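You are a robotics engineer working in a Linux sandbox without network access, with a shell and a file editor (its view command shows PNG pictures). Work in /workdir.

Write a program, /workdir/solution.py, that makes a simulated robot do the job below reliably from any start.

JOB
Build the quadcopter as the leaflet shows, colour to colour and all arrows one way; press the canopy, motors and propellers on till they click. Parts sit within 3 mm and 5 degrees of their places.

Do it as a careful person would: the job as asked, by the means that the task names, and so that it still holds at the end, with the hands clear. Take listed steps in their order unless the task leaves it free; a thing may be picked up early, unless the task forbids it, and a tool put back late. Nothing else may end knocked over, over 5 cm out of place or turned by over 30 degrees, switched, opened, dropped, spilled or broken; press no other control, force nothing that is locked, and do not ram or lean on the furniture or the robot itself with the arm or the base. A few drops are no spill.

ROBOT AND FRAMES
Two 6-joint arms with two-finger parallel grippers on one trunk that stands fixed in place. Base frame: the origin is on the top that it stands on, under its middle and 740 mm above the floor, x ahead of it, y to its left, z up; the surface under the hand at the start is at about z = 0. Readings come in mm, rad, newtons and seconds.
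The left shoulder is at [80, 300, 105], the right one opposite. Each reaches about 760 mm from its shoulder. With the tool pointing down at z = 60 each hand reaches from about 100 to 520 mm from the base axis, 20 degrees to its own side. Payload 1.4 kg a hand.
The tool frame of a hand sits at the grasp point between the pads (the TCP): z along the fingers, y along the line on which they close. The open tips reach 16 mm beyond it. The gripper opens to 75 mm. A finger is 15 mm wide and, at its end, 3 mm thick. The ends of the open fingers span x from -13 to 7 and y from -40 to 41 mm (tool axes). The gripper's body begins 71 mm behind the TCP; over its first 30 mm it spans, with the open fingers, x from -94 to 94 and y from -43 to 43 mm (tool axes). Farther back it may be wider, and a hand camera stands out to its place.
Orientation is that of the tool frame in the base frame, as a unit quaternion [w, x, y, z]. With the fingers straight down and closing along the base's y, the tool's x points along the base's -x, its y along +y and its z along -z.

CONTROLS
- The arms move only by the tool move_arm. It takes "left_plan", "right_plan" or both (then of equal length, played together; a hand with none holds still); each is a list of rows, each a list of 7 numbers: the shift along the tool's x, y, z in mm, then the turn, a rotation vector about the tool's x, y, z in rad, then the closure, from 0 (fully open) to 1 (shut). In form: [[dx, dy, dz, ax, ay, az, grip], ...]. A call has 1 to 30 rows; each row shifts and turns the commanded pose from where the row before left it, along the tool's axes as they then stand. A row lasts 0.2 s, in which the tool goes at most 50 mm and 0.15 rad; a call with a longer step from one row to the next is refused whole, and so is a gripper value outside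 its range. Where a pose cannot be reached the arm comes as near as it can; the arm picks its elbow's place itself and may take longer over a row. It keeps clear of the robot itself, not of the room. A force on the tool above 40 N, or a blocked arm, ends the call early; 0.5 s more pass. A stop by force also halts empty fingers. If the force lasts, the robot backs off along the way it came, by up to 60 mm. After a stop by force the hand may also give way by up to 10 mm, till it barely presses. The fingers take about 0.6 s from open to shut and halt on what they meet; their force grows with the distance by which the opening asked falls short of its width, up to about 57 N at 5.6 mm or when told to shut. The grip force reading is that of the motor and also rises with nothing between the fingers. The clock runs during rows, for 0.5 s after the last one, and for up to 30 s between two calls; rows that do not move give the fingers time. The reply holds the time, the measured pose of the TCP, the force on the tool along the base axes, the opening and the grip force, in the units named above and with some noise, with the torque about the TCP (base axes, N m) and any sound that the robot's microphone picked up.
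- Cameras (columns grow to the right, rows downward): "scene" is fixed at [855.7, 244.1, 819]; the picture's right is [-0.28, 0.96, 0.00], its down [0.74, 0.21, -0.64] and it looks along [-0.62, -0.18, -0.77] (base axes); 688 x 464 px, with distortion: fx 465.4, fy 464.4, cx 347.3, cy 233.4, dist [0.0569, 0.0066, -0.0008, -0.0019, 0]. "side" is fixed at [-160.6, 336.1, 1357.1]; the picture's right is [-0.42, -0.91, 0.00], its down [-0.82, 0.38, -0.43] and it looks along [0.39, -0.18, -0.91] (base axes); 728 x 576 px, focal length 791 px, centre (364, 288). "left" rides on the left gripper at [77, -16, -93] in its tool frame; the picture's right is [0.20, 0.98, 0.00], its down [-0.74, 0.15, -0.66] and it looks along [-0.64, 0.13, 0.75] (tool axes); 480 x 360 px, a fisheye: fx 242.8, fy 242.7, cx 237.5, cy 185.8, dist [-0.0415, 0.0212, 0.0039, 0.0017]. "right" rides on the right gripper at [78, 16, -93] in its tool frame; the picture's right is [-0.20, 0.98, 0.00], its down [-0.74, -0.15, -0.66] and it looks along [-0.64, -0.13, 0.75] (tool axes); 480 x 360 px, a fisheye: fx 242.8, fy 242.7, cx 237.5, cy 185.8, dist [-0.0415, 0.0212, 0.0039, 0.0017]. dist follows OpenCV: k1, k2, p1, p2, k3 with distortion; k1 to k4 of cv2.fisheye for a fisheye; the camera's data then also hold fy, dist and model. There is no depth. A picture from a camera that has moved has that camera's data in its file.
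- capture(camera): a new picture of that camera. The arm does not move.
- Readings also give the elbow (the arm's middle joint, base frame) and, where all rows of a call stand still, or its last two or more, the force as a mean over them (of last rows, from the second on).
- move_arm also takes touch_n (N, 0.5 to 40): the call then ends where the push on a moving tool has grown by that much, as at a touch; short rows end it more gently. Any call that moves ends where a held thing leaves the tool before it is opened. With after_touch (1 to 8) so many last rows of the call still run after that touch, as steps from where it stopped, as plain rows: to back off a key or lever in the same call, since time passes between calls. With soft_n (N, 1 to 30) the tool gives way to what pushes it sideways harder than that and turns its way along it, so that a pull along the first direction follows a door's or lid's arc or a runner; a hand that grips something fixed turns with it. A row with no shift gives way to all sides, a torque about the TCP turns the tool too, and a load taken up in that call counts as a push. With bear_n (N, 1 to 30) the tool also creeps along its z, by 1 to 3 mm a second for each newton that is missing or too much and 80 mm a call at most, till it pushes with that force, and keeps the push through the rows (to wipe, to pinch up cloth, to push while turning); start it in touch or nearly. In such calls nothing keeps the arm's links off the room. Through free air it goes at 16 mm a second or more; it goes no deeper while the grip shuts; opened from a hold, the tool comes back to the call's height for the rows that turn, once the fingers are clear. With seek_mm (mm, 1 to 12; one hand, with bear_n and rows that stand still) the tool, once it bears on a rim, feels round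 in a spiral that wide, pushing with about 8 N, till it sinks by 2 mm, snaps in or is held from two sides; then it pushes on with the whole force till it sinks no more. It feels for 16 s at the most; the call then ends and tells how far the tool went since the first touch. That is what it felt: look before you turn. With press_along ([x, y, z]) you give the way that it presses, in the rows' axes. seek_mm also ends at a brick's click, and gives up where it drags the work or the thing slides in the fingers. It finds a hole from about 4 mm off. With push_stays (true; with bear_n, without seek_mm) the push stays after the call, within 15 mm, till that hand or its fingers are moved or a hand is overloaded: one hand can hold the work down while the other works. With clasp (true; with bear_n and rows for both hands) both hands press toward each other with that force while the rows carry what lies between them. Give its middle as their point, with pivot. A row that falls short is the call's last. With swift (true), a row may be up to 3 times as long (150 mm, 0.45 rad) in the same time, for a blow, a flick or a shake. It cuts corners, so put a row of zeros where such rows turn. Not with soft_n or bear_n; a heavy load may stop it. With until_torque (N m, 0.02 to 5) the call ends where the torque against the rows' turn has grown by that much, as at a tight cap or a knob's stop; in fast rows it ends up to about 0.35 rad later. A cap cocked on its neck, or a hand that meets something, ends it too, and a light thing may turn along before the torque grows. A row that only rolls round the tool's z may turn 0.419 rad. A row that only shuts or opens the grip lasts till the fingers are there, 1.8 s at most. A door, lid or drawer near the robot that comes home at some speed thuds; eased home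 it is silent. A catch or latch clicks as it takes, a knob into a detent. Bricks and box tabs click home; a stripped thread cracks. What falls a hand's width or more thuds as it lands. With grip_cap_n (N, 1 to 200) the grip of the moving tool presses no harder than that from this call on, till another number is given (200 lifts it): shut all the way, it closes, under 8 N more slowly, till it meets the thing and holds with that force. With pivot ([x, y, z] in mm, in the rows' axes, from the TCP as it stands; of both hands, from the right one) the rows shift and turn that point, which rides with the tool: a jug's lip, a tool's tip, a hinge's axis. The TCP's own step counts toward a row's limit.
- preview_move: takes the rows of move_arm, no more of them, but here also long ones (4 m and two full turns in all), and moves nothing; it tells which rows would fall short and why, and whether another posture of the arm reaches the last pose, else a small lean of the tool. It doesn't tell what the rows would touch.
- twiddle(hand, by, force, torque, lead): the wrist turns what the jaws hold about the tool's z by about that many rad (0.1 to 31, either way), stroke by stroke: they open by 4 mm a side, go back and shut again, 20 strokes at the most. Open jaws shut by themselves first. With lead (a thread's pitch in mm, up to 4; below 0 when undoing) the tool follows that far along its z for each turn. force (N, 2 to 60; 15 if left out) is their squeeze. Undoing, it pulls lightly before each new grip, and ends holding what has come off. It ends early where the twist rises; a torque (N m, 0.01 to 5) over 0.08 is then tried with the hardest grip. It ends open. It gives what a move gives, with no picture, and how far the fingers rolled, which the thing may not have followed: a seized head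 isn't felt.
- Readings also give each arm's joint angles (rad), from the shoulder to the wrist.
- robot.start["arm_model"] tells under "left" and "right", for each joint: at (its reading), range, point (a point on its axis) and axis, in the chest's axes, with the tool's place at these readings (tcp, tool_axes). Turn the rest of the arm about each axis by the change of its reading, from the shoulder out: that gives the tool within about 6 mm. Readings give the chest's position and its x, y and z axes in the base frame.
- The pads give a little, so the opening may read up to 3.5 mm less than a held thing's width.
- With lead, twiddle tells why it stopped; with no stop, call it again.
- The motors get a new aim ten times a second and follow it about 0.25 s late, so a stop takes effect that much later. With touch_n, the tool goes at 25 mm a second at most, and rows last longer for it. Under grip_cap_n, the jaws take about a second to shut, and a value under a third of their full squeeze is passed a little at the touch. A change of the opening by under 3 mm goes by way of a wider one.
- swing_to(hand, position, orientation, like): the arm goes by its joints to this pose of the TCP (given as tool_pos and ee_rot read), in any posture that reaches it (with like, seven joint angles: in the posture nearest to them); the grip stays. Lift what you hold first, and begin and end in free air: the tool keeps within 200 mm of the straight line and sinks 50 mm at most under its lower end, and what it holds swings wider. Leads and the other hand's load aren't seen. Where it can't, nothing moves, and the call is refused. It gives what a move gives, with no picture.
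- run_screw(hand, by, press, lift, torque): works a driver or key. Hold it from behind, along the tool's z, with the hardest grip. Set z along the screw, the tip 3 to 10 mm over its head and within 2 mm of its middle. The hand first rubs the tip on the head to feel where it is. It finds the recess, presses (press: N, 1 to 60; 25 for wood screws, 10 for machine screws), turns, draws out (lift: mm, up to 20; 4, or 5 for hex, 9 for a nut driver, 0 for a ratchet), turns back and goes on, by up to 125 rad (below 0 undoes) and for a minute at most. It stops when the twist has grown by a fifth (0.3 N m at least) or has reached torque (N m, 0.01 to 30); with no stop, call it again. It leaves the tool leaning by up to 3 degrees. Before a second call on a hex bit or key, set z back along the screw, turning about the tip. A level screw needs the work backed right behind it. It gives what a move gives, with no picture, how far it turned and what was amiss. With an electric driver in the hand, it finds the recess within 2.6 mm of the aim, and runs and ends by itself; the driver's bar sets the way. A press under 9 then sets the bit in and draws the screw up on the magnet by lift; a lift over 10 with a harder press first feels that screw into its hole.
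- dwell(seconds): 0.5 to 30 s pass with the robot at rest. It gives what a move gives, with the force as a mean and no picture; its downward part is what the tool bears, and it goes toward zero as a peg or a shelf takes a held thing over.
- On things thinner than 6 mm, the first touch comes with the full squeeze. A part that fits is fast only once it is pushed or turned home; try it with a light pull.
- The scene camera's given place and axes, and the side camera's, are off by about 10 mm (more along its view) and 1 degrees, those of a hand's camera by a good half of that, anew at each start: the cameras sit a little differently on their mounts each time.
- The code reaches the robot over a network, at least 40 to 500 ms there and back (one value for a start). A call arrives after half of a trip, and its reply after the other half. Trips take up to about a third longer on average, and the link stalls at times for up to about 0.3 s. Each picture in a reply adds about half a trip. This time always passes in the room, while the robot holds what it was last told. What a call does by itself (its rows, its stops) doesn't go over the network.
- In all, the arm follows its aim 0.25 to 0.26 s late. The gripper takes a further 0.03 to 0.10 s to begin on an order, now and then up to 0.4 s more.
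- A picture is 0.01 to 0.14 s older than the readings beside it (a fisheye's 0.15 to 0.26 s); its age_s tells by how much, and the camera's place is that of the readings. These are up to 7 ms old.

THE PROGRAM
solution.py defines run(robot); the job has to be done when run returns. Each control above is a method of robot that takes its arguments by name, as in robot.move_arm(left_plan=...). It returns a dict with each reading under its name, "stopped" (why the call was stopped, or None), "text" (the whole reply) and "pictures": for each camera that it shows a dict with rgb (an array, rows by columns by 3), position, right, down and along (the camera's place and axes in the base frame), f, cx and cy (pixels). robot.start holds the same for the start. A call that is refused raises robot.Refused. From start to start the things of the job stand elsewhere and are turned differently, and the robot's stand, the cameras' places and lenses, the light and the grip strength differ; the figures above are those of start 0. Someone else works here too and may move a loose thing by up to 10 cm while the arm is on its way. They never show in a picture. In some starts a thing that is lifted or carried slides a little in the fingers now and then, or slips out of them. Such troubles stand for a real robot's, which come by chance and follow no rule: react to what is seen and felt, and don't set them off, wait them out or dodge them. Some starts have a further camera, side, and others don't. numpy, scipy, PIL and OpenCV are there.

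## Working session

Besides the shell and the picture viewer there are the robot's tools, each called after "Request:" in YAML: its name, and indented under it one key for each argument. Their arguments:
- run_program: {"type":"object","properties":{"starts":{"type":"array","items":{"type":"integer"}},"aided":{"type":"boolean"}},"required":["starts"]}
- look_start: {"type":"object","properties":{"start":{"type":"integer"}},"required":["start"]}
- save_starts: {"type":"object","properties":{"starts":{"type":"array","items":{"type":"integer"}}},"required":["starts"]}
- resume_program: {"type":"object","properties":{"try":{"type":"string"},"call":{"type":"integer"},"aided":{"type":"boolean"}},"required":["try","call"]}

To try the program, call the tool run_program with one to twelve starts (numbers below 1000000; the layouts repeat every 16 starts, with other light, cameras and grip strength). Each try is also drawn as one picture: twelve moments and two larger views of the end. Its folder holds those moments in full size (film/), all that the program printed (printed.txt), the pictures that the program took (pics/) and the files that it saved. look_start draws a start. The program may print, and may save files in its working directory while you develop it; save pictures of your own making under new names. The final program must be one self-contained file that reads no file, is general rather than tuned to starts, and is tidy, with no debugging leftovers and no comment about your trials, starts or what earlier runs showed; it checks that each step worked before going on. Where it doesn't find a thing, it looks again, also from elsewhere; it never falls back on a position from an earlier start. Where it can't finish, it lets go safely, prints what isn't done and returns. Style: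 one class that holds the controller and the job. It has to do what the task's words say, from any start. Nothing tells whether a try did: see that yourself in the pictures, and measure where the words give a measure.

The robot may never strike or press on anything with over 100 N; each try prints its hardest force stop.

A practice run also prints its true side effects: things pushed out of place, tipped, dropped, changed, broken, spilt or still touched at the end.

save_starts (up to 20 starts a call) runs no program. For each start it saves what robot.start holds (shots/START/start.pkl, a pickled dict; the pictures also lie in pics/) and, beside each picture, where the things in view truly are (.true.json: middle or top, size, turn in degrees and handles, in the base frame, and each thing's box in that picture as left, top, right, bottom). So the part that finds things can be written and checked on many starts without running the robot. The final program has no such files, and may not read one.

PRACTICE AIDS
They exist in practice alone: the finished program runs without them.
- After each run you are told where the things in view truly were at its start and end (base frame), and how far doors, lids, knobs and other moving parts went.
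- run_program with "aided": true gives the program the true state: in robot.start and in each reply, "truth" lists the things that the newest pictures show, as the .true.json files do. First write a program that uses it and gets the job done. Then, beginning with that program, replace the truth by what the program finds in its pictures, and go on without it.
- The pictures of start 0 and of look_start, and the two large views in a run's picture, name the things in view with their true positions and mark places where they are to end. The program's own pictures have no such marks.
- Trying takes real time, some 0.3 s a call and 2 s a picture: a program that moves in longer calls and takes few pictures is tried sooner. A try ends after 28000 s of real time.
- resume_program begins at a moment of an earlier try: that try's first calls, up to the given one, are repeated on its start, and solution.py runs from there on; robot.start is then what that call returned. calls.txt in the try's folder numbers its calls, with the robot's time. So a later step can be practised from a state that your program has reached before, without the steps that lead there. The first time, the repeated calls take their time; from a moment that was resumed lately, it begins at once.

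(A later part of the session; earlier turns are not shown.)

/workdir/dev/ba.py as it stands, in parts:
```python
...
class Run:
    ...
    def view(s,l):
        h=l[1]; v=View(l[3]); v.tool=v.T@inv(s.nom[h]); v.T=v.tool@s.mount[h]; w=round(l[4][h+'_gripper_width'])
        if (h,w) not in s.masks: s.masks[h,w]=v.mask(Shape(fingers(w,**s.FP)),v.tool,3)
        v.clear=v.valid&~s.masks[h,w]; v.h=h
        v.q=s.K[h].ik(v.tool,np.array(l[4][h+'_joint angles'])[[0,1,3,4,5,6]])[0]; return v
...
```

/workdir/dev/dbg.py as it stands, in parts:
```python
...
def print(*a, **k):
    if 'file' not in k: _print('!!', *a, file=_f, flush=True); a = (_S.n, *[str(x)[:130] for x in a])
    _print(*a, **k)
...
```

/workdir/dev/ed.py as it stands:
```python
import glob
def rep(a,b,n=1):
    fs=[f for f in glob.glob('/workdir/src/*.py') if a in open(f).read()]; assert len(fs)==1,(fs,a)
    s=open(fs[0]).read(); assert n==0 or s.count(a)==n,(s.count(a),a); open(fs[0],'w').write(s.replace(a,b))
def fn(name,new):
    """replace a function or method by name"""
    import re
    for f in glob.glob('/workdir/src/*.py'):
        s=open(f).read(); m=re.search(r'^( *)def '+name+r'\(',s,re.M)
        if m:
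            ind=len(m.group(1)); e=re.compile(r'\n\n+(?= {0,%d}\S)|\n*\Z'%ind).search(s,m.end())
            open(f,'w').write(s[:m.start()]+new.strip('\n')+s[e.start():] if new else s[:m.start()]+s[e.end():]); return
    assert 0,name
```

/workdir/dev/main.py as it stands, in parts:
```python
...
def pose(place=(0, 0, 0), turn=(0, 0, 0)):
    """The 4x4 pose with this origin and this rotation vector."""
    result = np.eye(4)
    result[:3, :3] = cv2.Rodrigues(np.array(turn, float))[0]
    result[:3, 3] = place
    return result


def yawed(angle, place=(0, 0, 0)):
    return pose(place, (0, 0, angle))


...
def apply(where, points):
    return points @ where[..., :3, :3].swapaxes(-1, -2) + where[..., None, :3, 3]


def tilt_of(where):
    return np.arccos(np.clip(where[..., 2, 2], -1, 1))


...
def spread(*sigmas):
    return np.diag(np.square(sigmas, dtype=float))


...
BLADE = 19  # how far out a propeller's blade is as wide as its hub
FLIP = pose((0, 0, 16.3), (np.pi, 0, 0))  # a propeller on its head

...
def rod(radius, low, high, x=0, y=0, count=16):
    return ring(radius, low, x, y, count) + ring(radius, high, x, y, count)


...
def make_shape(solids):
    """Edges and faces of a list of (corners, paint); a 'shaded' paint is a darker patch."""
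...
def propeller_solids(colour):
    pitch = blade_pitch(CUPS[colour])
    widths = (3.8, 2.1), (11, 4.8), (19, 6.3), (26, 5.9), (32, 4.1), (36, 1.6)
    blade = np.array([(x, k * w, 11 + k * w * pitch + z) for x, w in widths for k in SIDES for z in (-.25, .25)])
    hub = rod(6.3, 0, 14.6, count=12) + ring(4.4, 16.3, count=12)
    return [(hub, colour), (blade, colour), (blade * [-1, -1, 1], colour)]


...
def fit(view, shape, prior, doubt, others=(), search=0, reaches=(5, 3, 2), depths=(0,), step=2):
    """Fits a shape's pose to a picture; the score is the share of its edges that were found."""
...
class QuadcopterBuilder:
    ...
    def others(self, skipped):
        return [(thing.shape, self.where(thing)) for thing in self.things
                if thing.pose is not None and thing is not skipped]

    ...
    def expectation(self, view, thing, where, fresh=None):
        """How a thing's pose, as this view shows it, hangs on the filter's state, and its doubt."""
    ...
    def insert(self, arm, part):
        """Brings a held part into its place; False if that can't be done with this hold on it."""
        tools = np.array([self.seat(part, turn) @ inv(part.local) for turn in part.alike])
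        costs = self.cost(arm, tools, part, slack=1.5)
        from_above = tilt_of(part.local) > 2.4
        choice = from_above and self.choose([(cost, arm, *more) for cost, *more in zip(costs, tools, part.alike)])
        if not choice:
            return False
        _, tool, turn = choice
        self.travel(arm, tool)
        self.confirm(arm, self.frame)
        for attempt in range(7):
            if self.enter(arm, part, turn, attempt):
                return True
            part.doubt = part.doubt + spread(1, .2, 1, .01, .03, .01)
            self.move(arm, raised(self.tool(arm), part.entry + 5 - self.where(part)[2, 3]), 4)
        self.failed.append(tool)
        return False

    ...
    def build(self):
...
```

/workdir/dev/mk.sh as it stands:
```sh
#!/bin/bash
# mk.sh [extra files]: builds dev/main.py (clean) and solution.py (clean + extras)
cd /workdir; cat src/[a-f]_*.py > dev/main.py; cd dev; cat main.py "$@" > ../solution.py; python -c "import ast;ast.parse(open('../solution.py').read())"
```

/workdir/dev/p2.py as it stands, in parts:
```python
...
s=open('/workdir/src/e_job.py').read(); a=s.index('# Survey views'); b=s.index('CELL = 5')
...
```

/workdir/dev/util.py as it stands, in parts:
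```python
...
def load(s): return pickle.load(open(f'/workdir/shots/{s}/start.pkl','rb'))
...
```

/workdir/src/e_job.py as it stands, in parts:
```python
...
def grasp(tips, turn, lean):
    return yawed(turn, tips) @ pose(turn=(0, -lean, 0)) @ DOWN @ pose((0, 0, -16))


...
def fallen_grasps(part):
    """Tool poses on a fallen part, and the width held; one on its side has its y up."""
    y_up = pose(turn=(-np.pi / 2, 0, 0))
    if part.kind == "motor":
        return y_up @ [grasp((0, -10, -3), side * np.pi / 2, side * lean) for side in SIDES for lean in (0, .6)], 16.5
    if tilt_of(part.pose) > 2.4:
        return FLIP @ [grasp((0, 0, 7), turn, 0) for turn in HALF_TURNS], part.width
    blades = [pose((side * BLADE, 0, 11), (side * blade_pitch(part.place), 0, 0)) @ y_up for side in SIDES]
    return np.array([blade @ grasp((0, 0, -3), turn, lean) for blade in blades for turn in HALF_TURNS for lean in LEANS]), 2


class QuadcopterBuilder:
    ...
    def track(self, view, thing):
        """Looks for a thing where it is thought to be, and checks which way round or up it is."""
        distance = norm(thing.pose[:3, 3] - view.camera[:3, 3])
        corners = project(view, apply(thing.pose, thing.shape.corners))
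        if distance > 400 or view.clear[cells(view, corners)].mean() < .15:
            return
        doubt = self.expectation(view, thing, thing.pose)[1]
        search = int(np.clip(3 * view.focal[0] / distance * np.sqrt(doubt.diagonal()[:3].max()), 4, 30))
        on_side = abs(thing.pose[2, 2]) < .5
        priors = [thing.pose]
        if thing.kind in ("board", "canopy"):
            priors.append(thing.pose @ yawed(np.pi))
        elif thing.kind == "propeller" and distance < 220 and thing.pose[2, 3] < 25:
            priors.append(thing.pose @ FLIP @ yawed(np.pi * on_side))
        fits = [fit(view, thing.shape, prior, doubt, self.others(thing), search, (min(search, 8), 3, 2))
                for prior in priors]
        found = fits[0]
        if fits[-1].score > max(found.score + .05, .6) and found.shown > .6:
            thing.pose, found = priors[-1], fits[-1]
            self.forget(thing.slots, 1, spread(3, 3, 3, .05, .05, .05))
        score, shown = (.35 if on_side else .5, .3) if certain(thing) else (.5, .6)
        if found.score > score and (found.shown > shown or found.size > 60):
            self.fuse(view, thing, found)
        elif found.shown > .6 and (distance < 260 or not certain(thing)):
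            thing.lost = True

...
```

```bash
cd /workdir/dev; export OMP_NUM_THREADS=1; cat > rp.py <<'E'
# replay of a logged run: prints both-way-up scores of propellers
import sys,pickle,glob
import main as M
from main import *
np.set_printoptions(precision=1,suppress=True,linewidth=220)
class End(BaseException): pass
class R:
    Refused=OSError
    def __init__(s,run,last): s.start,s.log=pickle.load(open(glob.glob(f'../runs/*{run}/log.pkl')[0],'rb')); s.n=0; s.last=last
    def __getattr__(s,k):
        def call(**kw):
            if s.n>=min(s.last,len(s.log)) or s.log[s.n][0]!=k: raise End
            s.n+=1; return s.log[s.n-1][2]
        return call
F2=pose((0,0,22),(np.pi,0,0))
class B(QuadcopterBuilder):
    def track(s,view,thing):
        distance = norm(thing.pose[:3, 3] - view.camera[:3, 3])
        if thing.kind=='propeller' and distance<260 and thing.pose[2,3]<25:
            doubt = s.expectation(view, thing, thing.pose)[1]; on_side = abs(thing.pose[2, 2]) < .5
            search = int(np.clip(3 * view.focal[0] / distance * np.sqrt(doubt.diagonal()[:3].max()), 4, 30))
            sh=make_shape(thing.shape.solids+[(rod(2.3,-.05,0,count=10),'shaded '+thing.paint)])
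            f=[fit(view,sh,p,d,s.others(thing),search,(min(search,8),3,2)) for p,d in ((thing.pose,doubt),(thing.pose@FLIP@yawed(np.pi*on_side),doubt),(thing.pose@F2@yawed(np.pi*on_side),doubt),(thing.pose@F2@yawed(np.pi*on_side),doubt+spread(2,2,2,.1,.1,.03)))]
            if f[0].shown>.6: print(s.robot.n,thing.name[0],int(distance),'tilt',int(tilt_of(thing.pose)*57.3),*[int(x.score*100) for x in f],'<<<'*bool(max(x.score for x in f[2:])>f[0].score))
        super().track(view,thing)
if __name__=='__main__':
    try: B(R(sys.argv[1],int(sys.argv[2]))).build()
    except End: pass
E
(python rp.py 026_start38 445 > /tmp/a1.txt & python rp.py 026_start43 360 > /tmp/a2.txt; wait); wc -l /tmp/a1.txt /tmp/a2.txt; grep "<<<" /tmp/a1.txt /tmp/a2.txt; tail -22 /tmp/a1.txt; grep -E "tilt [5-9][0-9]" /tmp/a2.txt
```

```text
  29 /tmp/a1.txt
  23 /tmp/a2.txt
  52 total
/tmp/a1.txt:412 y 196 tilt 0 27 23 18 29 <<<
/tmp/a1.txt:427 y 208 tilt 15 70 75 78 79 <<<
/tmp/a1.txt:429 y 160 tilt 15 45 47 51 51 <<<
/tmp/a1.txt:432 y 205 tilt 15 66 66 74 77 <<<
/tmp/a1.txt:438 y 212 tilt 15 73 64 81 83 <<<
/tmp/a1.txt:440 y 159 tilt 15 75 36 76 74 <<<
194 b 236 tilt 7 95 13 71 72 
233 b 244 tilt 7 90 69 79 80 
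244 b 229 tilt 7 92 81 88 89 
277 r 207 tilt 2 94 68 78 79 
279 r 159 tilt 2 96 53 74 76 
323 g 200 tilt 0 99 54 81 80 
325 g 156 tilt 0 89 47 71 67 
371 y 197 tilt 0 93 75 80 80 
373 y 148 tilt 0 98 58 78 78 
383 b 195 tilt 8 99 79 88 88 
386 b 163 tilt 8 99 73 88 88 
395 b 165 tilt 8 99 70 89 88 
403 b 162 tilt 8 98 69 88 88 
yellow propeller: stopped in row 7 (left hand): the held thing left the tool; the commanded pose is now the measured one
412 y 196 tilt 0 27 23 18 29 <<<
412 b 184 tilt 8 100 78 89 89 
427 y 208 tilt 15 70 75 78 79 <<<
429 y 160 tilt 15 45 47 51 51 <<<
yellow propeller: the yellow propeller is not where it was last seen
432 y 205 tilt 15 66 66 74 77 <<<
438 y 212 tilt 15 73 64 81 83 <<<
440 y 159 tilt 15 75 36 76 74 <<<
184 r 250 tilt 89 62 23 43 44 
186 r 224 tilt 90 64 25 40 47 
299 r 172 tilt 90 61 22 41 45 
301 r 124 tilt 90 57 28 37 49 
332 r 211 tilt 89 71 55 54 57 
334 r 161 tilt 89 56 9 49 50 
```

```bash
cd /workdir/dev; export OMP_NUM_THREADS=1; cat > /tmp/e.py <<'E'
import sys; sys.path.insert(0,'/workdir/dev')
from ed import *
rep('FLIP = pose((0, 0, 16.3), (np.pi, 0, 0))  # a propeller on its head','FLIP = pose((0, 0, 22), (np.pi, 0, 0))  # turns a propeller onto its head and leaves its blades in place')
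rep('return [(hub, colour), (blade, colour), (blade * [-1, -1, 1], colour)]','''bore = rod(2.3, -.05, 0, count=10)
    return [(hub, colour), (bore, "shaded " + colour), (blade, colour), (blade * [-1, -1, 1], colour)]''')
rep('FLIP @ [grasp((0, 0, 7), turn, 0)','FLIP @ [grasp((0, 0, 12.7), turn, 0)')
rep('max(found.score + .05, .6) and','max(found.score + .03, .6) and')
rep('''        from_above = tilt_of(part.local) > 2.4
        choice = from_above and self''','''        well_held = tilt_of(part.local) > 2.4 and norm(apply(part.local, np.array([part.at])) - [0, 0, 16]) < 14
        choice = well_held and self''')
E
python /tmp/e.py; ./mk.sh dbg.py; (python mock.py 3 6 7 > /tmp/a1.txt & python mock.py 11 15 > /tmp/a2.txt; wait); cat /tmp/a1.txt /tmp/a2.txt
```

```text
3 7s 372 cca:l20 bmo:l10 ypr:l20 [The quadcopter is built.] {'mast': (21, 'bmom'), 'leaf': (-7, 't')}
6 7s 367 bbo:l10 cca:l20 ymo:l10 rpr:l10 bpr:l10 [The quadcopter is built.] {'mast': (26, 't'), 'leaf': (-4, 'rprm')}
7 7s 382 bba:l20 cca:r10 rmo:l10 bmo:r10 rpr:l10 bpr:r10 [The quadcopter is built.] {'mast': (26, 't'), 'leaf': (28, 'bprm')}
11 9s 397 bbo:l10 cca:l10 gmo:r10 rpr:l73 DOWN[405   0]t20 rpr:r10 ypr:l10 bpr:r10 [The quadcopter is built.] {'mast': (19, 'gmom')}
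15 7s 393 bba:r10 bbo:r10 DOWN[225  19]t0 rmo:l30 ymo:r20 bmo:r10 gpr:r10 ypr:l30 [The quadcopter is built.] {'mast': (26, 't')}
```

Request:
run_program:
  starts: [32,34,36,37,70,39,23,40,41,42,63,38]
  aided: true

```text
start 32: the program ran to its end; ended at 1021 s after 553 calls; force stops 0; side effects: none; picture: runs/027_start32/film.png
truly, at the start (base frame, mm): quadcopter frame middle [394.0, 91.0, 22.0], turned 166.0 degrees; flight battery middle [252.0, 66.0, 9.0], turned 91.0 degrees; flight board middle [492.0, 355.0, 7.0], turned 68.0 degrees; canopy middle [141.0, -16.0, 22.0], turned -13.0 degrees; red motor middle [466.0, 214.0, 15.0], turned 61.0 degrees; green motor middle [416.0, -127.0, 19.0], turned -4.0 degrees; yellow motor middle [432.0, 422.0, 15.0], turned 72.0 degrees; blue motor middle [276.0, -209.0, 19.0], turned 109.0 degrees; red propeller middle [237.0, 132.0, 8.0], turned 30.0 degrees; green propeller middle [164.0, -171.0, 8.0], turned 48.0 degrees; yellow propeller middle [150.0, 191.0, 8.0], turned 172.0 degrees; blue propeller middle [420.0, -207.0, 12.0], turned -36.0 degrees; first quadcopter tray middle [282.0, 316.0, 6.0], turned -99.0 degrees; second quadcopter tray middle [339.0, -146.0, 6.0], turned -91.0 degrees; purple plug middle [536.0, 501.0, 7.0], turned 90.0 degrees; purple plug middle [536.0, 559.0, 7.0], turned 90.0 degrees
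truly, at the end (base frame, mm): quadcopter frame middle [390.0, 90.0, 22.0], turned 167.0 degrees; flight battery middle [391.0, 90.0, 25.0], turned -13.0 degrees; flight board middle [391.0, 91.0, 43.0], turned 167.0 degrees; canopy middle [390.0, 90.0, 38.0], turned 167.0 degrees; red motor middle [465.0, 137.0, 31.0], turned 53.0 degrees; green motor middle [344.0, 164.0, 31.0], turned 61.0 degrees; yellow motor middle [437.0, 16.0, 31.0], turned 3.0 degrees; blue motor middle [316.0, 44.0, 31.0], turned 74.0 degrees; red propeller middle [465.0, 137.0, 47.0], turned -118.0 degrees; green propeller middle [344.0, 164.0, 47.0], turned 152.0 degrees; yellow propeller middle [437.0, 16.0, 47.0], turned 32.0 degrees; blue propeller middle [316.0, 44.0, 47.0], turned 32.0 degrees; first quadcopter tray middle [282.0, 316.0, 6.0], turned -99.0 degrees; second quadcopter tray middle [339.0, -146.0, 6.0], turned -91.0 degrees; purple plug middle [536.0, 501.0, 7.0], turned 90.0 degrees; purple plug middle [536.0, 559.0, 7.0], turned 90.0 degrees
111 attempt 1 battery
119 attempt 2 battery
129 attempt 3 battery
219 red motor: the red motor is not where it was last seen
553 The quadcopter is built.

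start 34: the program ran to its end; ended at 1004 s after 525 calls; force stops 0; side effects: none; picture: runs/027_start34/film.png
truly, at the start (base frame, mm): quadcopter frame middle [364.0, -42.0, 22.0], turned -94.0 degrees; flight battery middle [366.0, 151.0, 13.0], turned 91.0 degrees; flight board middle [298.0, 167.0, 14.0], turned 11.0 degrees; canopy middle [315.0, -285.0, 26.0], turned 92.0 degrees; red motor middle [477.0, 76.0, 15.0], turned -179.0 degrees; green motor middle [482.0, -210.0, 15.0], turned -161.0 degrees; yellow motor middle [170.0, -177.0, 15.0], turned 40.0 degrees; blue motor middle [213.0, 19.0, 15.0], turned 130.0 degrees; red propeller middle [342.0, 328.0, 8.0], turned -97.0 degrees; green propeller middle [150.0, -5.0, 8.0], turned -26.0 degrees; yellow propeller middle [426.0, 298.0, 9.0], turned -143.0 degrees; blue propeller middle [415.0, -166.0, 12.0], turned -28.0 degrees; second quadcopter tray middle [326.0, -246.0, 6.0], turned -88.0 degrees; first quadcopter tray middle [330.0, 195.0, 6.0], turned -90.0 degrees; purple plug middle [536.0, 401.0, 7.0], turned 90.0 degrees; purple plug middle [536.0, 459.0, 7.0], turned 90.0 degrees
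truly, at the end (base frame, mm): quadcopter frame middle [368.0, -42.0, 22.0], turned -96.0 degrees; flight battery middle [368.0, -43.0, 25.0], turned 84.0 degrees; flight board middle [368.0, -42.0, 43.0], turned -96.0 degrees; canopy middle [368.0, -42.0, 38.0], turned -96.0 degrees; red motor middle [313.0, 26.0, 31.0], turned -153.0 degrees; green motor middle [300.0, -98.0, 31.0], turned 163.0 degrees; yellow motor middle [436.0, 13.0, 31.0], turned -74.0 degrees; blue motor middle [423.0, -111.0, 31.0], turned 160.0 degrees; red propeller middle [313.0, 26.0, 47.0], turned 129.0 degrees; green propeller middle [300.0, -98.0, 47.0], turned 25.0 degrees; yellow propeller middle [436.0, 13.0, 47.0], turned 146.0 degrees; blue propeller middle [423.0, -111.0, 47.0], turned 24.0 degrees; second quadcopter tray middle [326.0, -246.0, 6.0], turned -88.0 degrees; first quadcopter tray middle [330.0, 195.0, 6.0], turned -90.0 degrees; purple plug middle [536.0, 401.0, 7.0], turned 90.0 degrees; purple plug middle [536.0, 459.0, 7.0], turned 90.0 degrees
139 put down canopy
422 attempt 1 yellow propeller
435 attempt 2 yellow propeller
445 attempt 3 yellow propeller
525 The quadcopter is built.

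start 36: the program ran to its end; ended at 742 s after 459 calls; force stops 0; side effects: none; picture: runs/027_start36/film.png
truly, at the start (base frame, mm): quadcopter frame middle [312.0, -16.0, 22.0], turned -77.0 degrees; flight battery middle [507.0, 237.0, 9.0], turned -77.0 degrees; flight board middle [360.0, 167.0, 14.0], turned 78.0 degrees; canopy middle [390.0, -255.0, 26.0], turned -90.0 degrees; red motor middle [177.0, -99.0, 15.0], turned 19.0 degrees; green motor middle [423.0, -180.0, 19.0], turned -176.0 degrees; yellow motor middle [190.0, 178.0, 15.0], turned 27.0 degrees; blue motor middle [194.0, 51.0, 15.0], turned -76.0 degrees; red propeller middle [435.0, -16.0, 8.0], turned -95.0 degrees; green propeller middle [213.0, -362.0, 8.0], turned -55.0 degrees; yellow propeller middle [257.0, 323.0, 8.0], turned 7.0 degrees; blue propeller middle [465.0, -172.0, 8.0], turned -82.0 degrees; second quadcopter tray middle [330.0, -255.0, 6.0], turned -90.0 degrees; first quadcopter tray middle [330.0, 195.0, 6.0], turned -90.0 degrees; purple plug middle [536.0, 401.0, 7.0], turned 90.0 degrees; purple plug middle [536.0, 459.0, 7.0], turned 90.0 degrees
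truly, at the end (base frame, mm): quadcopter frame middle [311.0, -16.0, 22.0], turned -76.0 degrees; flight battery middle [311.0, -17.0, 25.0], turned -76.0 degrees; flight board middle [311.0, -16.0, 43.0], turned -76.0 degrees; canopy middle [311.0, -16.0, 38.0], turned -76.0 degrees; red motor middle [236.0, 29.0, 31.0], turned 25.0 degrees; green motor middle [266.0, -91.0, 31.0], turned 144.0 degrees; yellow motor middle [356.0, 59.0, 31.0], turned -22.0 degrees; blue motor middle [386.0, -61.0, 31.0], turned -54.0 degrees; red propeller middle [236.0, 29.0, 47.0], turned -121.0 degrees; green propeller middle [266.0, -91.0, 47.0], turned 59.0 degrees; yellow propeller middle [356.0, 59.0, 47.0], turned -106.0 degrees; blue propeller middle [386.0, -61.0, 47.0], turned -75.0 degrees; second quadcopter tray middle [330.0, -255.0, 6.0], turned -90.0 degrees; first quadcopter tray middle [330.0, 195.0, 6.0], turned -90.0 degrees; purple plug middle [536.0, 401.0, 7.0], turned 90.0 degrees; purple plug middle [536.0, 459.0, 7.0], turned 90.0 degrees
459 The quadcopter is built.

start 37: the program ran to its end; ended at 998 s after 495 calls; force stops 0; side effects: none; picture: runs/027_start37/film.png
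truly, at the start (base frame, mm): quadcopter frame middle [346.0, 7.0, 22.0], turned -13.0 degrees; flight battery middle [191.0, 196.0, 9.0], turned -176.0 degrees; flight board middle [390.0, 285.0, 19.0], turned -90.0 degrees; canopy middle [313.0, -221.0, 26.0], turned 162.0 degrees; red motor middle [466.0, 336.0, 15.0], turned -10.0 degrees; green motor middle [158.0, -31.0, 15.0], turned 19.0 degrees; yellow motor middle [209.0, 131.0, 15.0], turned -50.0 degrees; blue motor middle [176.0, -210.0, 15.0], turned -7.0 degrees; red propeller middle [337.0, 229.0, 12.0], turned 156.0 degrees; green propeller middle [239.0, -268.0, 12.0], turned -107.0 degrees; yellow propeller middle [333.0, 351.0, 9.0], turned 75.0 degrees; blue propeller middle [213.0, -47.0, 8.0], turned -125.0 degrees; first quadcopter tray middle [330.0, 245.0, 6.0], turned -90.0 degrees; second quadcopter tray middle [330.0, -205.0, 6.0], turned -90.0 degrees; purple plug middle [536.0, 451.0, 7.0], turned 90.0 degrees; purple plug middle [536.0, 509.0, 7.0], turned 90.0 degrees
truly, at the end (base frame, mm): quadcopter frame middle [345.0, 7.0, 22.0], turned -13.0 degrees; flight battery middle [345.0, 6.0, 25.0], turned 166.0 degrees; flight board middle [345.0, 7.0, 43.0], turned -13.0 degrees; canopy middle [345.0, 7.0, 38.0], turned -13.0 degrees; red motor middle [271.0, -39.0, 31.0], turned -153.0 degrees; green motor middle [391.0, -68.0, 31.0], turned 40.0 degrees; yellow motor middle [299.0, 81.0, 31.0], turned -51.0 degrees; blue motor middle [420.0, 53.0, 31.0], turned 41.0 degrees; red propeller middle [271.0, -39.0, 47.0], turned -178.0 degrees; green propeller middle [391.0, -68.0, 47.0], turned -74.0 degrees; yellow propeller middle [299.0, 81.0, 47.0], turned -43.0 degrees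; blue propeller middle [420.0, 53.0, 47.0], turned 77.0 degrees; first quadcopter tray middle [330.0, 245.0, 6.0], turned -90.0 degrees; second quadcopter tray middle [330.0, -205.0, 6.0], turned -90.0 degrees; purple plug middle [536.0, 451.0, 7.0], turned 90.0 degrees; purple plug middle [536.0, 509.0, 7.0], turned 90.0 degrees
190 green motor: the green motor is not where it was last seen
495 The quadcopter is built.

start 70: the program ran to its end; ended at 970 s after 540 calls; force stops 0; side effects: none; picture: runs/027_start70/film.png
truly, at the start (base frame, mm): quadcopter frame middle [398.0, 134.0, 22.0], turned 177.0 degrees; flight battery middle [362.0, 260.0, 9.0], turned 158.0 degrees; flight board middle [368.0, 484.0, 17.0], turned 117.0 degrees; canopy middle [390.0, -55.0, 26.0], turned -90.0 degrees; red motor middle [271.0, 109.0, 15.0], turned 138.0 degrees; green motor middle [375.0, 20.0, 19.0], turned 35.0 degrees; yellow motor middle [207.0, 382.0, 15.0], turned -167.0 degrees; blue motor middle [197.0, 126.0, 15.0], turned 128.0 degrees; red propeller middle [471.0, 444.0, 8.0], turned -40.0 degrees; green propeller middle [137.0, -101.0, 8.0], turned 157.0 degrees; yellow propeller middle [84.0, 428.0, 8.0], turned 123.0 degrees; blue propeller middle [452.0, 10.0, 9.0], turned 8.0 degrees; first quadcopter tray middle [330.0, 395.0, 6.0], turned -90.0 degrees; quadcopter leaflet middle [636.0, 235.0, 133.0], turned -85.0 degrees; second quadcopter tray middle [330.0, -55.0, 6.0], turned -90.0 degrees; purple plug middle [536.0, 601.0, 7.0], turned 90.0 degrees
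truly, at the end (base frame, mm): quadcopter frame middle [397.0, 133.0, 22.0], turned 178.0 degrees; flight battery middle [397.0, 133.0, 25.0], turned -2.0 degrees; flight board middle [397.0, 133.0, 43.0], turned 178.0 degrees; canopy middle [397.0, 133.0, 38.0], turned 178.0 degrees; red motor middle [461.0, 193.0, 31.0], turned 102.0 degrees; green motor middle [337.0, 197.0, 31.0], turned 98.0 degrees; yellow motor middle [457.0, 69.0, 31.0], turned 88.0 degrees; blue motor middle [333.0, 73.0, 31.0], turned 151.0 degrees; red propeller middle [461.0, 193.0, 47.0], turned -92.0 degrees; green propeller middle [337.0, 197.0, 47.0], turned 163.0 degrees; yellow propeller middle [457.0, 69.0, 47.0], turned -77.0 degrees; blue propeller middle [333.0, 73.0, 47.0], turned 57.0 degrees; first quadcopter tray middle [330.0, 395.0, 6.0], turned -90.0 degrees; second quadcopter tray middle [330.0, -55.0, 6.0], turned -90.0 degrees; quadcopter leaflet middle [636.0, 235.0, 133.0], turned -85.0 degrees; purple plug middle [536.0, 601.0, 7.0], turned 90.0 degrees
129 canopy: the canopy is not where it was last seen
307 attempt 1 red propeller
389 heard green propeller snap, popsnap
411 put down yellow propeller
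438 put down yellow propeller
540 The quadcopter is built.

start 39: the program ran to its end; ended at 999 s after 1165 calls; force stops 0; side effects: none; picture: runs/027_start39/film.png
truly, at the start (base frame, mm): quadcopter frame middle [341.0, 53.0, 22.0], turned -92.0 degrees; flight battery middle [382.0, 229.0, 13.0], turned -54.0 degrees; flight board middle [298.0, 194.0, 16.0], turned -116.0 degrees; canopy middle [181.0, 71.0, 22.0], turned 1.0 degrees; red motor middle [237.0, 439.0, 15.0], turned -156.0 degrees; green motor middle [404.0, -79.0, 19.0], turned -77.0 degrees; yellow motor middle [234.0, 177.0, 15.0], turned -104.0 degrees; blue motor middle [143.0, -55.0, 15.0], turned -162.0 degrees; red propeller middle [558.0, 389.0, 8.0], turned -73.0 degrees; green propeller middle [229.0, -242.0, 9.0], turned 92.0 degrees; yellow propeller middle [134.0, 215.0, 8.0], turned 62.0 degrees; blue propeller middle [399.0, -156.0, 12.0], turned -50.0 degrees; first quadcopter tray middle [330.0, 295.0, 6.0], turned -90.0 degrees; second quadcopter tray middle [339.0, -144.0, 6.0], turned -93.0 degrees; purple plug middle [536.0, 501.0, 7.0], turned 90.0 degrees; purple plug middle [536.0, 559.0, 7.0], turned 90.0 degrees
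truly, at the end (base frame, mm): quadcopter frame middle [343.0, 52.0, 22.0], turned -92.0 degrees; flight battery middle [343.0, 52.0, 25.0], turned -92.0 degrees; flight board middle [343.0, 52.0, 43.0], turned -92.0 degrees; canopy middle [343.0, 52.0, 38.0], turned -92.0 degrees; red motor middle [283.0, 116.0, 31.0], turned 169.0 degrees; green motor middle [279.0, -7.0, 31.0], turned -96.0 degrees; yellow motor middle [407.0, 112.0, 31.0], turned -152.0 degrees; blue motor middle [403.0, -12.0, 31.0], turned -154.0 degrees; red propeller middle [283.0, 116.0, 47.0], turned 148.0 degrees; green propeller middle [279.0, -7.0, 47.0], turned 57.0 degrees; yellow propeller middle [139.0, 283.0, 7.0], turned -12.0 degrees; blue propeller middle [399.0, -156.0, 12.0], turned -50.0 degrees; first quadcopter tray middle [330.0, 295.0, 6.0], turned -90.0 degrees; second quadcopter tray middle [340.0, -144.0, 6.0], turned -92.0 degrees; purple plug middle [536.0, 501.0, 7.0], turned 90.0 degrees; purple plug middle [536.0, 559.0, 7.0], turned 90.0 degrees
166 red motor: the red motor is not where it was last seen
286 attempt 1 blue motor
443 yellow propeller: the fingers missed the yellow propeller
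561 yellow propeller: the yellow propeller is not in the hand
631 yellow propeller: no hand can take it where it lies
690 yellow propeller: no hand can take it where it lies
749 yellow propeller: no hand can take it where it lies
808 yellow propeller: no hand can take it where it lies
867 yellow propeller: no hand can take it where it lies
926 yellow propeller: no hand can take it where it lies
985 yellow propeller: no hand can take it where it lies
1044 yellow propeller: no hand can take it where it lies
1103 yellow propeller: no hand can take it where it lies
1162 yellow propeller: no hand can take it where it lies
1165 Not mounted: yellow propeller, blue propeller

start 23: the program ran to its end; ended at 1002 s after 586 calls; force stops 0; side effects: none; picture: runs/027_start23/film.png
truly, at the start (base frame, mm): quadcopter frame middle [341.0, 53.0, 22.0], turned -92.0 degrees; flight battery middle [382.0, 229.0, 13.0], turned -54.0 degrees; flight board middle [298.0, 194.0, 16.0], turned -116.0 degrees; canopy middle [181.0, 71.0, 22.0], turned 1.0 degrees; red motor middle [237.0, 439.0, 15.0], turned -156.0 degrees; green motor middle [404.0, -79.0, 19.0], turned -77.0 degrees; yellow motor middle [234.0, 177.0, 15.0], turned -104.0 degrees; blue motor middle [143.0, -55.0, 15.0], turned -162.0 degrees; red propeller middle [558.0, 389.0, 8.0], turned -73.0 degrees; green propeller middle [229.0, -242.0, 9.0], turned 92.0 degrees; yellow propeller middle [134.0, 215.0, 8.0], turned 62.0 degrees; blue propeller middle [399.0, -156.0, 12.0], turned -50.0 degrees; first quadcopter tray middle [330.0, 295.0, 6.0], turned -90.0 degrees; second quadcopter tray middle [339.0, -144.0, 6.0], turned -93.0 degrees; purple plug middle [536.0, 501.0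, 7.0], turned 90.0 degrees; purple plug middle [536.0, 559.0, 7.0], turned 90.0 degrees
truly, at the end (base frame, mm): quadcopter frame middle [340.0, 53.0, 22.0], turned -92.0 degrees; flight battery middle [340.0, 53.0, 25.0], turned -92.0 degrees; flight board middle [340.0, 53.0, 43.0], turned -92.0 degrees; canopy middle [340.0, 53.0, 38.0], turned -92.0 degrees; red motor middle [280.0, 118.0, 31.0], turned -165.0 degrees; green motor middle [276.0, -6.0, 31.0], turned -98.0 degrees; yellow motor middle [404.0, 113.0, 31.0], turned -155.0 degrees; blue motor middle [400.0, -11.0, 31.0], turned -159.0 degrees; red propeller middle [280.0, 118.0, 47.0], turned 148.0 degrees; green propeller middle [276.0, -6.0, 47.0], turned 58.0 degrees; yellow propeller middle [404.0, 113.0, 47.0], turned -77.0 degrees; blue propeller middle [400.0, -11.0, 47.0], turned -107.0 degrees; first quadcopter tray middle [330.0, 295.0, 6.0], turned -90.0 degrees; second quadcopter tray middle [340.0, -144.0, 6.0], turned -92.0 degrees; purple plug middle [536.0, 501.0, 7.0], turned 90.0 degrees; purple plug middle [536.0, 559.0, 7.0], turned 90.0 degrees
246 blue motor: the blue motor is not where it was last seen
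417 heard green propeller snap, popsnap
456 yellow propeller: stopped in row 8 (right hand): the held thing left the tool; the commanded pose is now the measured one
478 put down yellow propeller
586 The quadcopter is built.

start 40: the program ran to its end; ended at 758 s after 450 calls; force stops 0; side effects: none; picture: runs/027_start40/film.png
truly, at the start (base frame, mm): quadcopter frame middle [352.0, -13.0, 22.0], turned -88.0 degrees; flight battery middle [327.0, 202.0, 13.0], turned 31.0 degrees; flight board middle [182.0, 171.0, 7.0], turned -1.0 degrees; canopy middle [390.0, -255.0, 26.0], turned -90.0 degrees; red motor middle [161.0, -41.0, 15.0], turned 11.0 degrees; green motor middle [464.0, -32.0, 15.0], turned 88.0 degrees; yellow motor middle [239.0, 201.0, 19.0], turned -169.0 degrees; blue motor middle [173.0, -273.0, 15.0], turned -128.0 degrees; red propeller middle [496.0, 303.0, 8.0], turned -97.0 degrees; green propeller middle [474.0, -273.0, 8.0], turned -105.0 degrees; yellow propeller middle [166.0, 40.0, 8.0], turned 52.0 degrees; blue propeller middle [158.0, -87.0, 8.0], turned 177.0 degrees; second quadcopter tray middle [330.0, -255.0, 6.0], turned -90.0 degrees; first quadcopter tray middle [319.0, 196.0, 6.0], turned -89.0 degrees; purple plug middle [536.0, 401.0, 7.0], turned 90.0 degrees; purple plug middle [536.0, 459.0, 7.0], turned 90.0 degrees
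truly, at the end (base frame, mm): quadcopter frame middle [352.0, -14.0, 22.0], turned -88.0 degrees; flight battery middle [351.0, -15.0, 25.0], turned 92.0 degrees; flight board middle [352.0, -14.0, 43.0], turned -87.0 degrees; canopy middle [352.0, -14.0, 38.0], turned -87.0 degrees; red motor middle [287.0, 45.0, 31.0], turned 44.0 degrees; green motor middle [293.0, -79.0, 31.0], turned 65.0 degrees; yellow motor middle [411.0, 50.0, 31.0], turned 118.0 degrees; blue motor middle [416.0, -74.0, 31.0], turned -139.0 degrees; red propeller middle [287.0, 45.0, 47.0], turned 137.0 degrees; green propeller middle [293.0, -79.0, 47.0], turned -132.0 degrees; yellow propeller middle [411.0, 50.0, 47.0], turned 108.0 degrees; blue propeller middle [416.0, -74.0, 47.0], turned -72.0 degrees; second quadcopter tray middle [330.0, -255.0, 6.0], turned -90.0 degrees; first quadcopter tray middle [319.0, 196.0, 6.0], turned -89.0 degrees; purple plug middle [536.0, 401.0, 7.0], turned 90.0 degrees; purple plug middle [536.0, 459.0, 7.0], turned 90.0 degrees
240 blue motor: the blue motor is not where it was last seen
450 The quadcopter is built.

start 41: the program ran to its end; ended at 818 s after 452 calls; force stops 0; side effects: none; picture: runs/027_start41/film.png
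truly, at the start (base frame, mm): quadcopter frame middle [281.0, 81.0, 22.0], turned 14.0 degrees; flight battery middle [329.0, 288.0, 13.0], turned 176.0 degrees; flight board middle [170.0, 338.0, 7.0], turned 152.0 degrees; canopy middle [436.0, 111.0, 22.0], turned 134.0 degrees; red motor middle [273.0, 415.0, 15.0], turned 127.0 degrees; green motor middle [428.0, 9.0, 15.0], turned 125.0 degrees; yellow motor middle [178.0, 229.0, 15.0], turned 104.0 degrees; blue motor middle [165.0, -63.0, 15.0], turned 153.0 degrees; red propeller middle [269.0, 284.0, 12.0], turned -101.0 degrees; green propeller middle [426.0, -235.0, 12.0], turned -156.0 degrees; yellow propeller middle [566.0, 318.0, 8.0], turned 99.0 degrees; blue propeller middle [278.0, -275.0, 8.0], turned 15.0 degrees; first quadcopter tray middle [330.0, 295.0, 6.0], turned -90.0 degrees; second quadcopter tray middle [330.0, -155.0, 6.0], turned -90.0 degrees; purple plug middle [536.0, 501.0, 7.0], turned 90.0 degrees; purple plug middle [536.0, 559.0, 7.0], turned 90.0 degrees
truly, at the end (base frame, mm): quadcopter frame middle [278.0, 84.0, 22.0], turned 13.0 degrees; flight battery middle [277.0, 85.0, 25.0], turned -167.0 degrees; flight board middle [278.0, 84.0, 43.0], turned 14.0 degrees; canopy middle [278.0, 84.0, 38.0], turned 13.0 degrees; red motor middle [232.0, 10.0, 31.0], turned 132.0 degrees; green motor middle [353.0, 38.0, 31.0], turned -164.0 degrees; yellow motor middle [203.0, 130.0, 31.0], turned 15.0 degrees; blue motor middle [324.0, 159.0, 31.0], turned -171.0 degrees; red propeller middle [232.0, 10.0, 47.0], turned 119.0 degrees; green propeller middle [353.0, 38.0, 47.0], turned -137.0 degrees; yellow propeller middle [203.0, 130.0, 47.0], turned -47.0 degrees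; blue propeller middle [324.0, 159.0, 47.0], turned 58.0 degrees; first quadcopter tray middle [330.0, 295.0, 6.0], turned -90.0 degrees; second quadcopter tray middle [330.0, -155.0, 6.0], turned -90.0 degrees; purple plug middle [536.0, 501.0, 7.0], turned 90.0 degrees; purple plug middle [536.0, 559.0, 7.0], turned 90.0 degrees
452 The quadcopter is built.

start 42: the program ran to its end; ended at 898 s after 502 calls; force stops 0; side effects: none; picture: runs/027_start42/film.png
truly, at the start (base frame, mm): quadcopter frame middle [235.0, -24.0, 22.0], turned 91.0 degrees; flight battery middle [457.0, 305.0, 9.0], turned 5.0 degrees; flight board middle [424.0, -2.0, 7.0], turned -15.0 degrees; canopy middle [390.0, -255.0, 26.0], turned -90.0 degrees; red motor middle [144.0, 148.0, 15.0], turned 103.0 degrees; green motor middle [268.0, -231.0, 19.0], turned 31.0 degrees; yellow motor middle [256.0, 341.0, 15.0], turned -113.0 degrees; blue motor middle [398.0, -149.0, 15.0], turned 133.0 degrees; red propeller middle [292.0, 270.0, 12.0], turned 107.0 degrees; green propeller middle [402.0, -85.0, 8.0], turned -143.0 degrees; yellow propeller middle [357.0, 278.0, 12.0], turned -1.0 degrees; blue propeller middle [374.0, -334.0, 12.0], turned 28.0 degrees; second quadcopter tray middle [330.0, -255.0, 6.0], turned -90.0 degrees; first quadcopter tray middle [330.0, 195.0, 6.0], turned -90.0 degrees; purple plug middle [536.0, 401.0, 7.0], turned 90.0 degrees; purple plug middle [536.0, 459.0, 7.0], turned 90.0 degrees
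truly, at the end (base frame, mm): quadcopter frame middle [236.0, -22.0, 22.0], turned 91.0 degrees; flight battery middle [236.0, -21.0, 25.0], turned 91.0 degrees; flight board middle [236.0, -22.0, 43.0], turned 91.0 degrees; canopy middle [236.0, -22.0, 38.0], turned 91.0 degrees; red motor middle [299.0, -82.0, 31.0], turned 128.0 degrees; green motor middle [296.0, 42.0, 31.0], turned 69.0 degrees; yellow motor middle [175.0, -85.0, 31.0], turned 158.0 degrees; blue motor middle [172.0, 39.0, 31.0], turned 127.0 degrees; red propeller middle [299.0, -82.0, 47.0], turned 121.0 degrees; green propeller middle [296.0, 42.0, 47.0], turned -118.0 degrees; yellow propeller middle [175.0, -85.0, 47.0], turned -59.0 degrees; blue propeller middle [172.0, 39.0, 47.0], turned 62.0 degrees; second quadcopter tray middle [330.0, -255.0, 6.0], turned -90.0 degrees; first quadcopter tray middle [330.0, 193.0, 6.0], turned -90.0 degrees; purple plug middle [536.0, 401.0, 7.0], turned 90.0 degrees; purple plug middle [536.0, 459.0, 7.0], turned 90.0 degrees
420 attempt 1 yellow propeller
502 The quadcopter is built.

start 63: the program ran to its end; ended at 861 s after 497 calls; force stops 0; side effects: none; picture: runs/027_start63/film.png
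truly, at the start (base frame, mm): quadcopter frame middle [354.0, -97.0, 22.0], turned 105.0 degrees; flight battery middle [248.0, 155.0, 13.0], turned 155.0 degrees; flight board middle [355.0, 84.0, 17.0], turned -102.0 degrees; canopy middle [285.0, -265.0, 26.0], turned -112.0 degrees; red motor middle [438.0, 122.0, 15.0], turned -30.0 degrees; green motor middle [206.0, -285.0, 19.0], turned -87.0 degrees; yellow motor middle [181.0, 220.0, 19.0], turned -24.0 degrees; blue motor middle [483.0, -344.0, 15.0], turned 88.0 degrees; red propeller middle [84.0, 112.0, 8.0], turned 162.0 degrees; green propeller middle [133.0, -50.0, 8.0], turned 137.0 degrees; yellow propeller middle [523.0, 191.0, 8.0], turned -180.0 degrees; blue propeller middle [108.0, -152.0, 8.0], turned 29.0 degrees; purple plug middle [486.0, 351.0, 7.0], turned 90.0 degrees; second quadcopter tray middle [280.0, -305.0, 6.0], turned -90.0 degrees; purple plug middle [486.0, 409.0, 7.0], turned 90.0 degrees; yellow plug middle [488.0, 467.0, 7.0], turned 90.0 degrees
truly, at the end (base frame, mm): quadcopter frame middle [353.0, -98.0, 22.0], turned 104.0 degrees; flight battery middle [353.0, -98.0, 25.0], turned 104.0 degrees; flight board middle [353.0, -98.0, 43.0], turned 104.0 degrees; canopy middle [353.0, -98.0, 38.0], turned 104.0 degrees; red motor middle [428.0, -143.0, 31.0], turned -47.0 degrees; green motor middle [398.0, -23.0, 31.0], turned 62.0 degrees; yellow motor middle [308.0, -173.0, 31.0], turned -116.0 degrees; blue motor middle [278.0, -53.0, 31.0], turned -134.0 degrees; red propeller middle [428.0, -143.0, 47.0], turned 74.0 degrees; green propeller middle [398.0, -23.0, 47.0], turned 74.0 degrees; yellow propeller middle [308.0, -173.0, 47.0], turned 119.0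 degrees; blue propeller middle [278.0, -53.0, 47.0], turned 44.0 degrees; second quadcopter tray middle [280.0, -305.0, 6.0], turned -90.0 degrees; first quadcopter tray middle [263.0, 147.0, 6.0], turned -86.0 degrees; purple plug middle [486.0, 351.0, 7.0], turned 90.0 degrees; purple plug middle [486.0, 409.0, 7.0], turned 90.0 degrees
129 put down canopy
423 attempt 1 yellow propeller
497 The quadcopter is built.

start 38: the program ran to its end; ended at 773 s after 479 calls; force stops 0; side effects: none; picture: runs/027_start38/film.png
truly, at the start (base frame, mm): quadcopter frame middle [398.0, 134.0, 22.0], turned 177.0 degrees; flight battery middle [362.0, 260.0, 9.0], turned 158.0 degrees; flight board middle [368.0, 484.0, 17.0], turned 117.0 degrees; canopy middle [390.0, -55.0, 26.0], turned -90.0 degrees; red motor middle [271.0, 109.0, 15.0], turned 138.0 degrees; green motor middle [375.0, 20.0, 19.0], turned 35.0 degrees; yellow motor middle [207.0, 382.0, 15.0], turned -167.0 degrees; blue motor middle [197.0, 126.0, 15.0], turned 128.0 degrees; red propeller middle [471.0, 444.0, 8.0], turned -40.0 degrees; green propeller middle [137.0, -101.0, 8.0], turned 157.0 degrees; yellow propeller middle [84.0, 428.0, 8.0], turned 123.0 degrees; blue propeller middle [452.0, 10.0, 9.0], turned 8.0 degrees; first quadcopter tray middle [330.0, 395.0, 6.0], turned -90.0 degrees; quadcopter leaflet middle [636.0, 235.0, 133.0], turned -85.0 degrees; second quadcopter tray middle [330.0, -55.0, 6.0], turned -90.0 degrees; purple plug middle [536.0, 601.0, 7.0], turned 90.0 degrees
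truly, at the end (base frame, mm): quadcopter frame middle [396.0, 134.0, 22.0], turned 177.0 degrees; flight battery middle [395.0, 133.0, 25.0], turned -3.0 degrees; flight board middle [396.0, 133.0, 43.0], turned 178.0 degrees; canopy middle [396.0, 134.0, 38.0], turned 178.0 degrees; red motor middle [460.0, 193.0, 31.0], turned 103.0 degrees; green motor middle [337.0, 198.0, 31.0], turned 85.0 degrees; yellow motor middle [455.0, 69.0, 31.0], turned 94.0 degrees; blue motor middle [331.0, 74.0, 31.0], turned 142.0 degrees; red propeller middle [460.0, 193.0, 47.0], turned -77.0 degrees; green propeller middle [337.0, 198.0, 47.0], turned 163.0 degrees; yellow propeller middle [455.0, 69.0, 47.0], turned -78.0 degrees; blue propeller middle [331.0, 74.0, 47.0], turned 57.0 degrees; first quadcopter tray middle [330.0, 395.0, 6.0], turned -90.0 degrees; second quadcopter tray middle [330.0, -55.0, 6.0], turned -90.0 degrees; quadcopter leaflet middle [636.0, 235.0, 133.0], turned -85.0 degrees; purple plug middle [536.0, 601.0, 7.0], turned 90.0 degrees
373 put down yellow propeller
479 The quadcopter is built.
```

```bash
cd /workdir/dev; ./lg 027_start39 385 450 220 | awk '/preview/{n++; if(n%4) next} {print}'; echo; ./lg 027_start23 418 480 200 | grep -v "preview"
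```

```text
385 r enter>confirm LOOK fr70 gpr54 ypr72 bpr89
 local [0.3 0.1 26.2] [1.2 1.3 -4.8]
 TRUE [1.2 0.2] [48.0, 70.0] tilt 5 yaw 148.0
386 r enter>line_up [278. -6.5 75. ] w 11.9 F [-2 -2 -1] rel [-0.7 0.8 10.7] tilt 0.6 yaw 150.1
387 r enter>line_up [277.2 -6. 74.9] w 11.9 F [0 0 0] rel [-1.3 0.1 10.7] tilt 0.6 yaw 150.5
388 r enter>line_up [277.5 -7.5 73.7] w 11.9 F [-2 -2 -1] rel [0.3 0.4 9.5] tilt 0.7 yaw 150.4
389 r enter [277.4 -7.1 67.3] w 11.9 F [-2 -1 1] rel [0.2 0. 3.1] tilt 1.3 yaw 150.5
390 r enter>lower [278.1 -7.3 67.1] w 11.9 F [1 2 1] rel [0.3 0.7 2.8] tilt 1.2 yaw 150.3
391 r press [277.6 -6.9 67.1] w 11.9 F [1 1 1] rel [0. 0.3 2.9] tilt 1.2 yaw 150.5
392 r let_go>set_fingers [277.3 -6.6 67. ] w 24.1 F [1 1 1] 
393 r let_go>draw_off [277.7 -7.1 88.1] w 24.1 F [0 -1 -2] 
394 r let_go>draw_off>rise [278.3 -7.3 94.9] w 24.1 F [-2 -2 -1] 
395 r LOOK fr73 gpr74 ypr90 bpr91
 TRUE [-0.8 0.1] [40.0, 56.0] tilt 0 yaw 149.0
== SITS green propeller True [0.6 -0.4 3.1] tilt 0.5 yaw 149.2
396 r secure>press_home>choose>set_fingers [278.1 -7.5 95.3] w 0.0 F [-2 -2 -2] 
398 r secure>press_home>travel [278.7 -7.7 92.3] w 0.0 F [4 5 1] 
400 r secure>press_home>confirm LOOK fr77 gpr86 ypr86 bpr95
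 TRUE [-0.8 0.1] [40.0, 56.0] tilt 0 yaw 149.0
401 r secure>press_home>settle [277.4 -8.4 76.6] w 0.0 F [2 2 1] 
402 r secure>press_home>settle [277.8 -7.3 80.5] w 0.0 F [-2 -4 -2] 
403 r secure>press_home>confirm LOOK fr73 gpr83 ypr80 bpr94
 TRUE [-0.8 0.1] [40.0, 56.0] tilt 0 yaw 149.0
404 r secure>press_home>settle [277.4 -7.1 73.8] w 0.0 F [2 1 1] 
405 r secure>press_home>lower [277.8 -7.4 71.9] w 0.0 F [2 4 5] heard: snap
406 r secure>press_home>press [278.1 -7.7 72.1] w 0.0 F [0 1 2] 
407 r secure>press_home>draw_off [278.5 -7.2 99. ] w 0.0 F [-3 -3 -1] 
408 r secure>press_home>draw_off>rise [278.9 -7.1 99. ] w 0.0 F [0 1 0] 
== SITS green propeller True [0.5 -0.3 3.1] tilt 0.4 yaw 149.1
409 r pick>plan>choose>take_turn>park>travel [245.7 -332.7 130.6] w 0.0 F [3 0 1] 
411 l pick>plan>choose>set_fingers [245.8 332.9 130.6] w 25.9 F [1 1 0] 
415 preview left hand would fall short: row 19, 20, 21 (row 19: the arm would meet the robot's body; short by 5.0 mm and 0.0 rad; no clear posture reaches the last pose from here; it does with the tool turned by 
417 r pick>plan>choose>set_fingers [245.3 -332.9 130.5] w 25.9 F [1 1 1] 
420 preview left hand would fall short: row 20, 21 (row 20: the arm would meet the robot's body; short by 12.0 mm and 0.0 rad; no clear posture reaches the last pose from here; it does with the tool turned by [-0
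424 preview left hand would fall short: row 18, 19, 20, 21 (row 18: the arm would meet the robot's body; short by 8.0 mm and 0.0 rad; no clear posture reaches the last pose from here; it does with the tool turned
428 preview left hand would fall short: row 20 (row 20: the arm would meet the robot's body; short by 10.0 mm and 0.0 rad; another posture of the arm reaches the last pose)
432 preview left hand would fall short: row 20, 21 (row 20: the arm would meet the robot's body; short by 10.0 mm and 0.0 rad; no clear posture reaches the last pose from here; it does with the tool turned by [0.
== PICK yellow propeller right [131.3 215.2 0.4] tilt 0.9 lean 30 30 q [1.5 0.6 1.4 0.6 1.8 0.3]
436 r pick>travel [119.7 190.8 94.1] w 25.9 F [-1 -7 -2] 
438 r pick>confirm LOOK fr61 ypr80
439 r pick>settle [120.1 190.3 37.4] w 25.9 F [0 2 2] 
440 r pick>settle [120.5 190.1 39.3] w 25.9 F [-1 -2 -1] 
441 r pick>confirm LOOK fr57 ypr80
442 r pick>close_on>settle [119.4 190.8 21.3] w 25.9 F [0 0 2] 
443 r pick>close_on>set_fingers [119.2 190.8 21.1] w 0.0 F [1 0 0] 
!! yellow propeller: the fingers missed the yellow propeller
444 r recover>set_fingers [119.5 190.6 20.2] w 11.9 F [0 0 1] 
445 r recover>rise [121.2 190.7 92.6] w 11.9 F [1 0 -2] 
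447 r recover LOOK fr60 ypr93
448 r find>look_from>choose>take_turn>park>travel [247.7 -333.4 129.3] w 11.9 F [4 0 2] 
450 l find>look_from>choose>set_fingers [244.7 332.7 130.8] w 74.5 F [-1 0 -1] 

418 r pick>plan>choose>take_turn>park>travel [244.1 -331.7 131.8] w 28.5 F [4 0 2] 
420 l pick>plan>choose>set_fingers [243.9 333.7 130.3] w 26.0 F [-1 -2 -1] 
427 r pick>plan>choose>set_fingers [243.8 -332.9 131.6] w 26.5 F [0 2 1] 
== PICK yellow propeller right [132.9 215.3 0.7] tilt 1.6 lean 30 30 q [1.5 0.6 1.4 0.6 1.8 0.3]
448 r pick>travel [120.5 190.1 92.4] w 26.5 F [0 -7 -3] 
450 r pick>confirm LOOK fr60 ypr83
451 r pick>settle [121.4 190.5 40.5] w 26.5 F [1 0 2] 
452 r pick>confirm LOOK fr53 ypr63
453 r pick>close_on>settle [121.8 191.5 23.9] w 26.5 F [0 -1 1] 
454 r pick>close_on>settle [120.8 191. 23.7] w 26.5 F [-1 2 1] 
455 r pick>close_on>set_fingers [120.8 190.9 23.7] w 11.0 F [1 0 1] 
456 r pick>rise [122. 191.5 73.4] w 0.0 F [0 2 1] stopped in row 8 (right hand): the held thing left the tool; the commanded pose is now the measured one
!! yellow propeller: stopped in row 8 (right hand): the held thing left the tool; the commanded pose is now the measured one
457 r recover>set_fingers [122.6 191.4 73.3] w 12.0 F [-1 2 2] 
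458 r recover>rise [122. 192.2 94.9] w 12.0 F [0 7 -1] 
460 r recover LOOK fr60 ypr71
461 r find>look_from>choose>take_turn>park>travel [245.7 -334.5 130.1] w 12.0 F [2 0 1] 
463 l find>look_from>choose>set_fingers [244.4 334.1 130.7] w 75.0 F [2 0 1] 
465 l find>look_from>travel [192.4 211. 139.1] w 75.0 F [2 -1 2] 
467 l find>look_from LOOK fr67 ypr71
468 l pick>plan>choose>set_fingers [191.2 210.8 139.5] w 16.5 F [-1 1 0] 
== PICK yellow propeller left [121.2 220. 8.1] tilt 89.4 lean 72 72 q [1.1 -0.2 2.4 1.1 1.4 -1. ]
470 l pick>travel [128.5 196.7 106.9] w 16.5 F [2 -1 0] 
472 l pick>confirm LOOK fr66 ypr72
473 l pick>settle [126. 196.8 39.3] w 16.5 F [1 1 2] 
474 l pick>confirm LOOK ypr61
475 l pick>close_on>settle [126.5 196.4 20.8] w 16.2 F [1 0 3] 
476 l pick>close_on>set_fingers [126.5 197.4 19.7] w 0.2 F [-1 0 1] 
477 l pick>rise [126.6 197.5 106.3] w 0.2 F [-2 1 -3] 
478 l pick LOOK fr66 ypr80
 local [18.6 -10.3 16. ] [0.7 -0.2 0.3]
!! put down yellow propeller
480 l put_down>travel [168.6 -23.7 122.3] w 0.2 F [2 1 0] 
```

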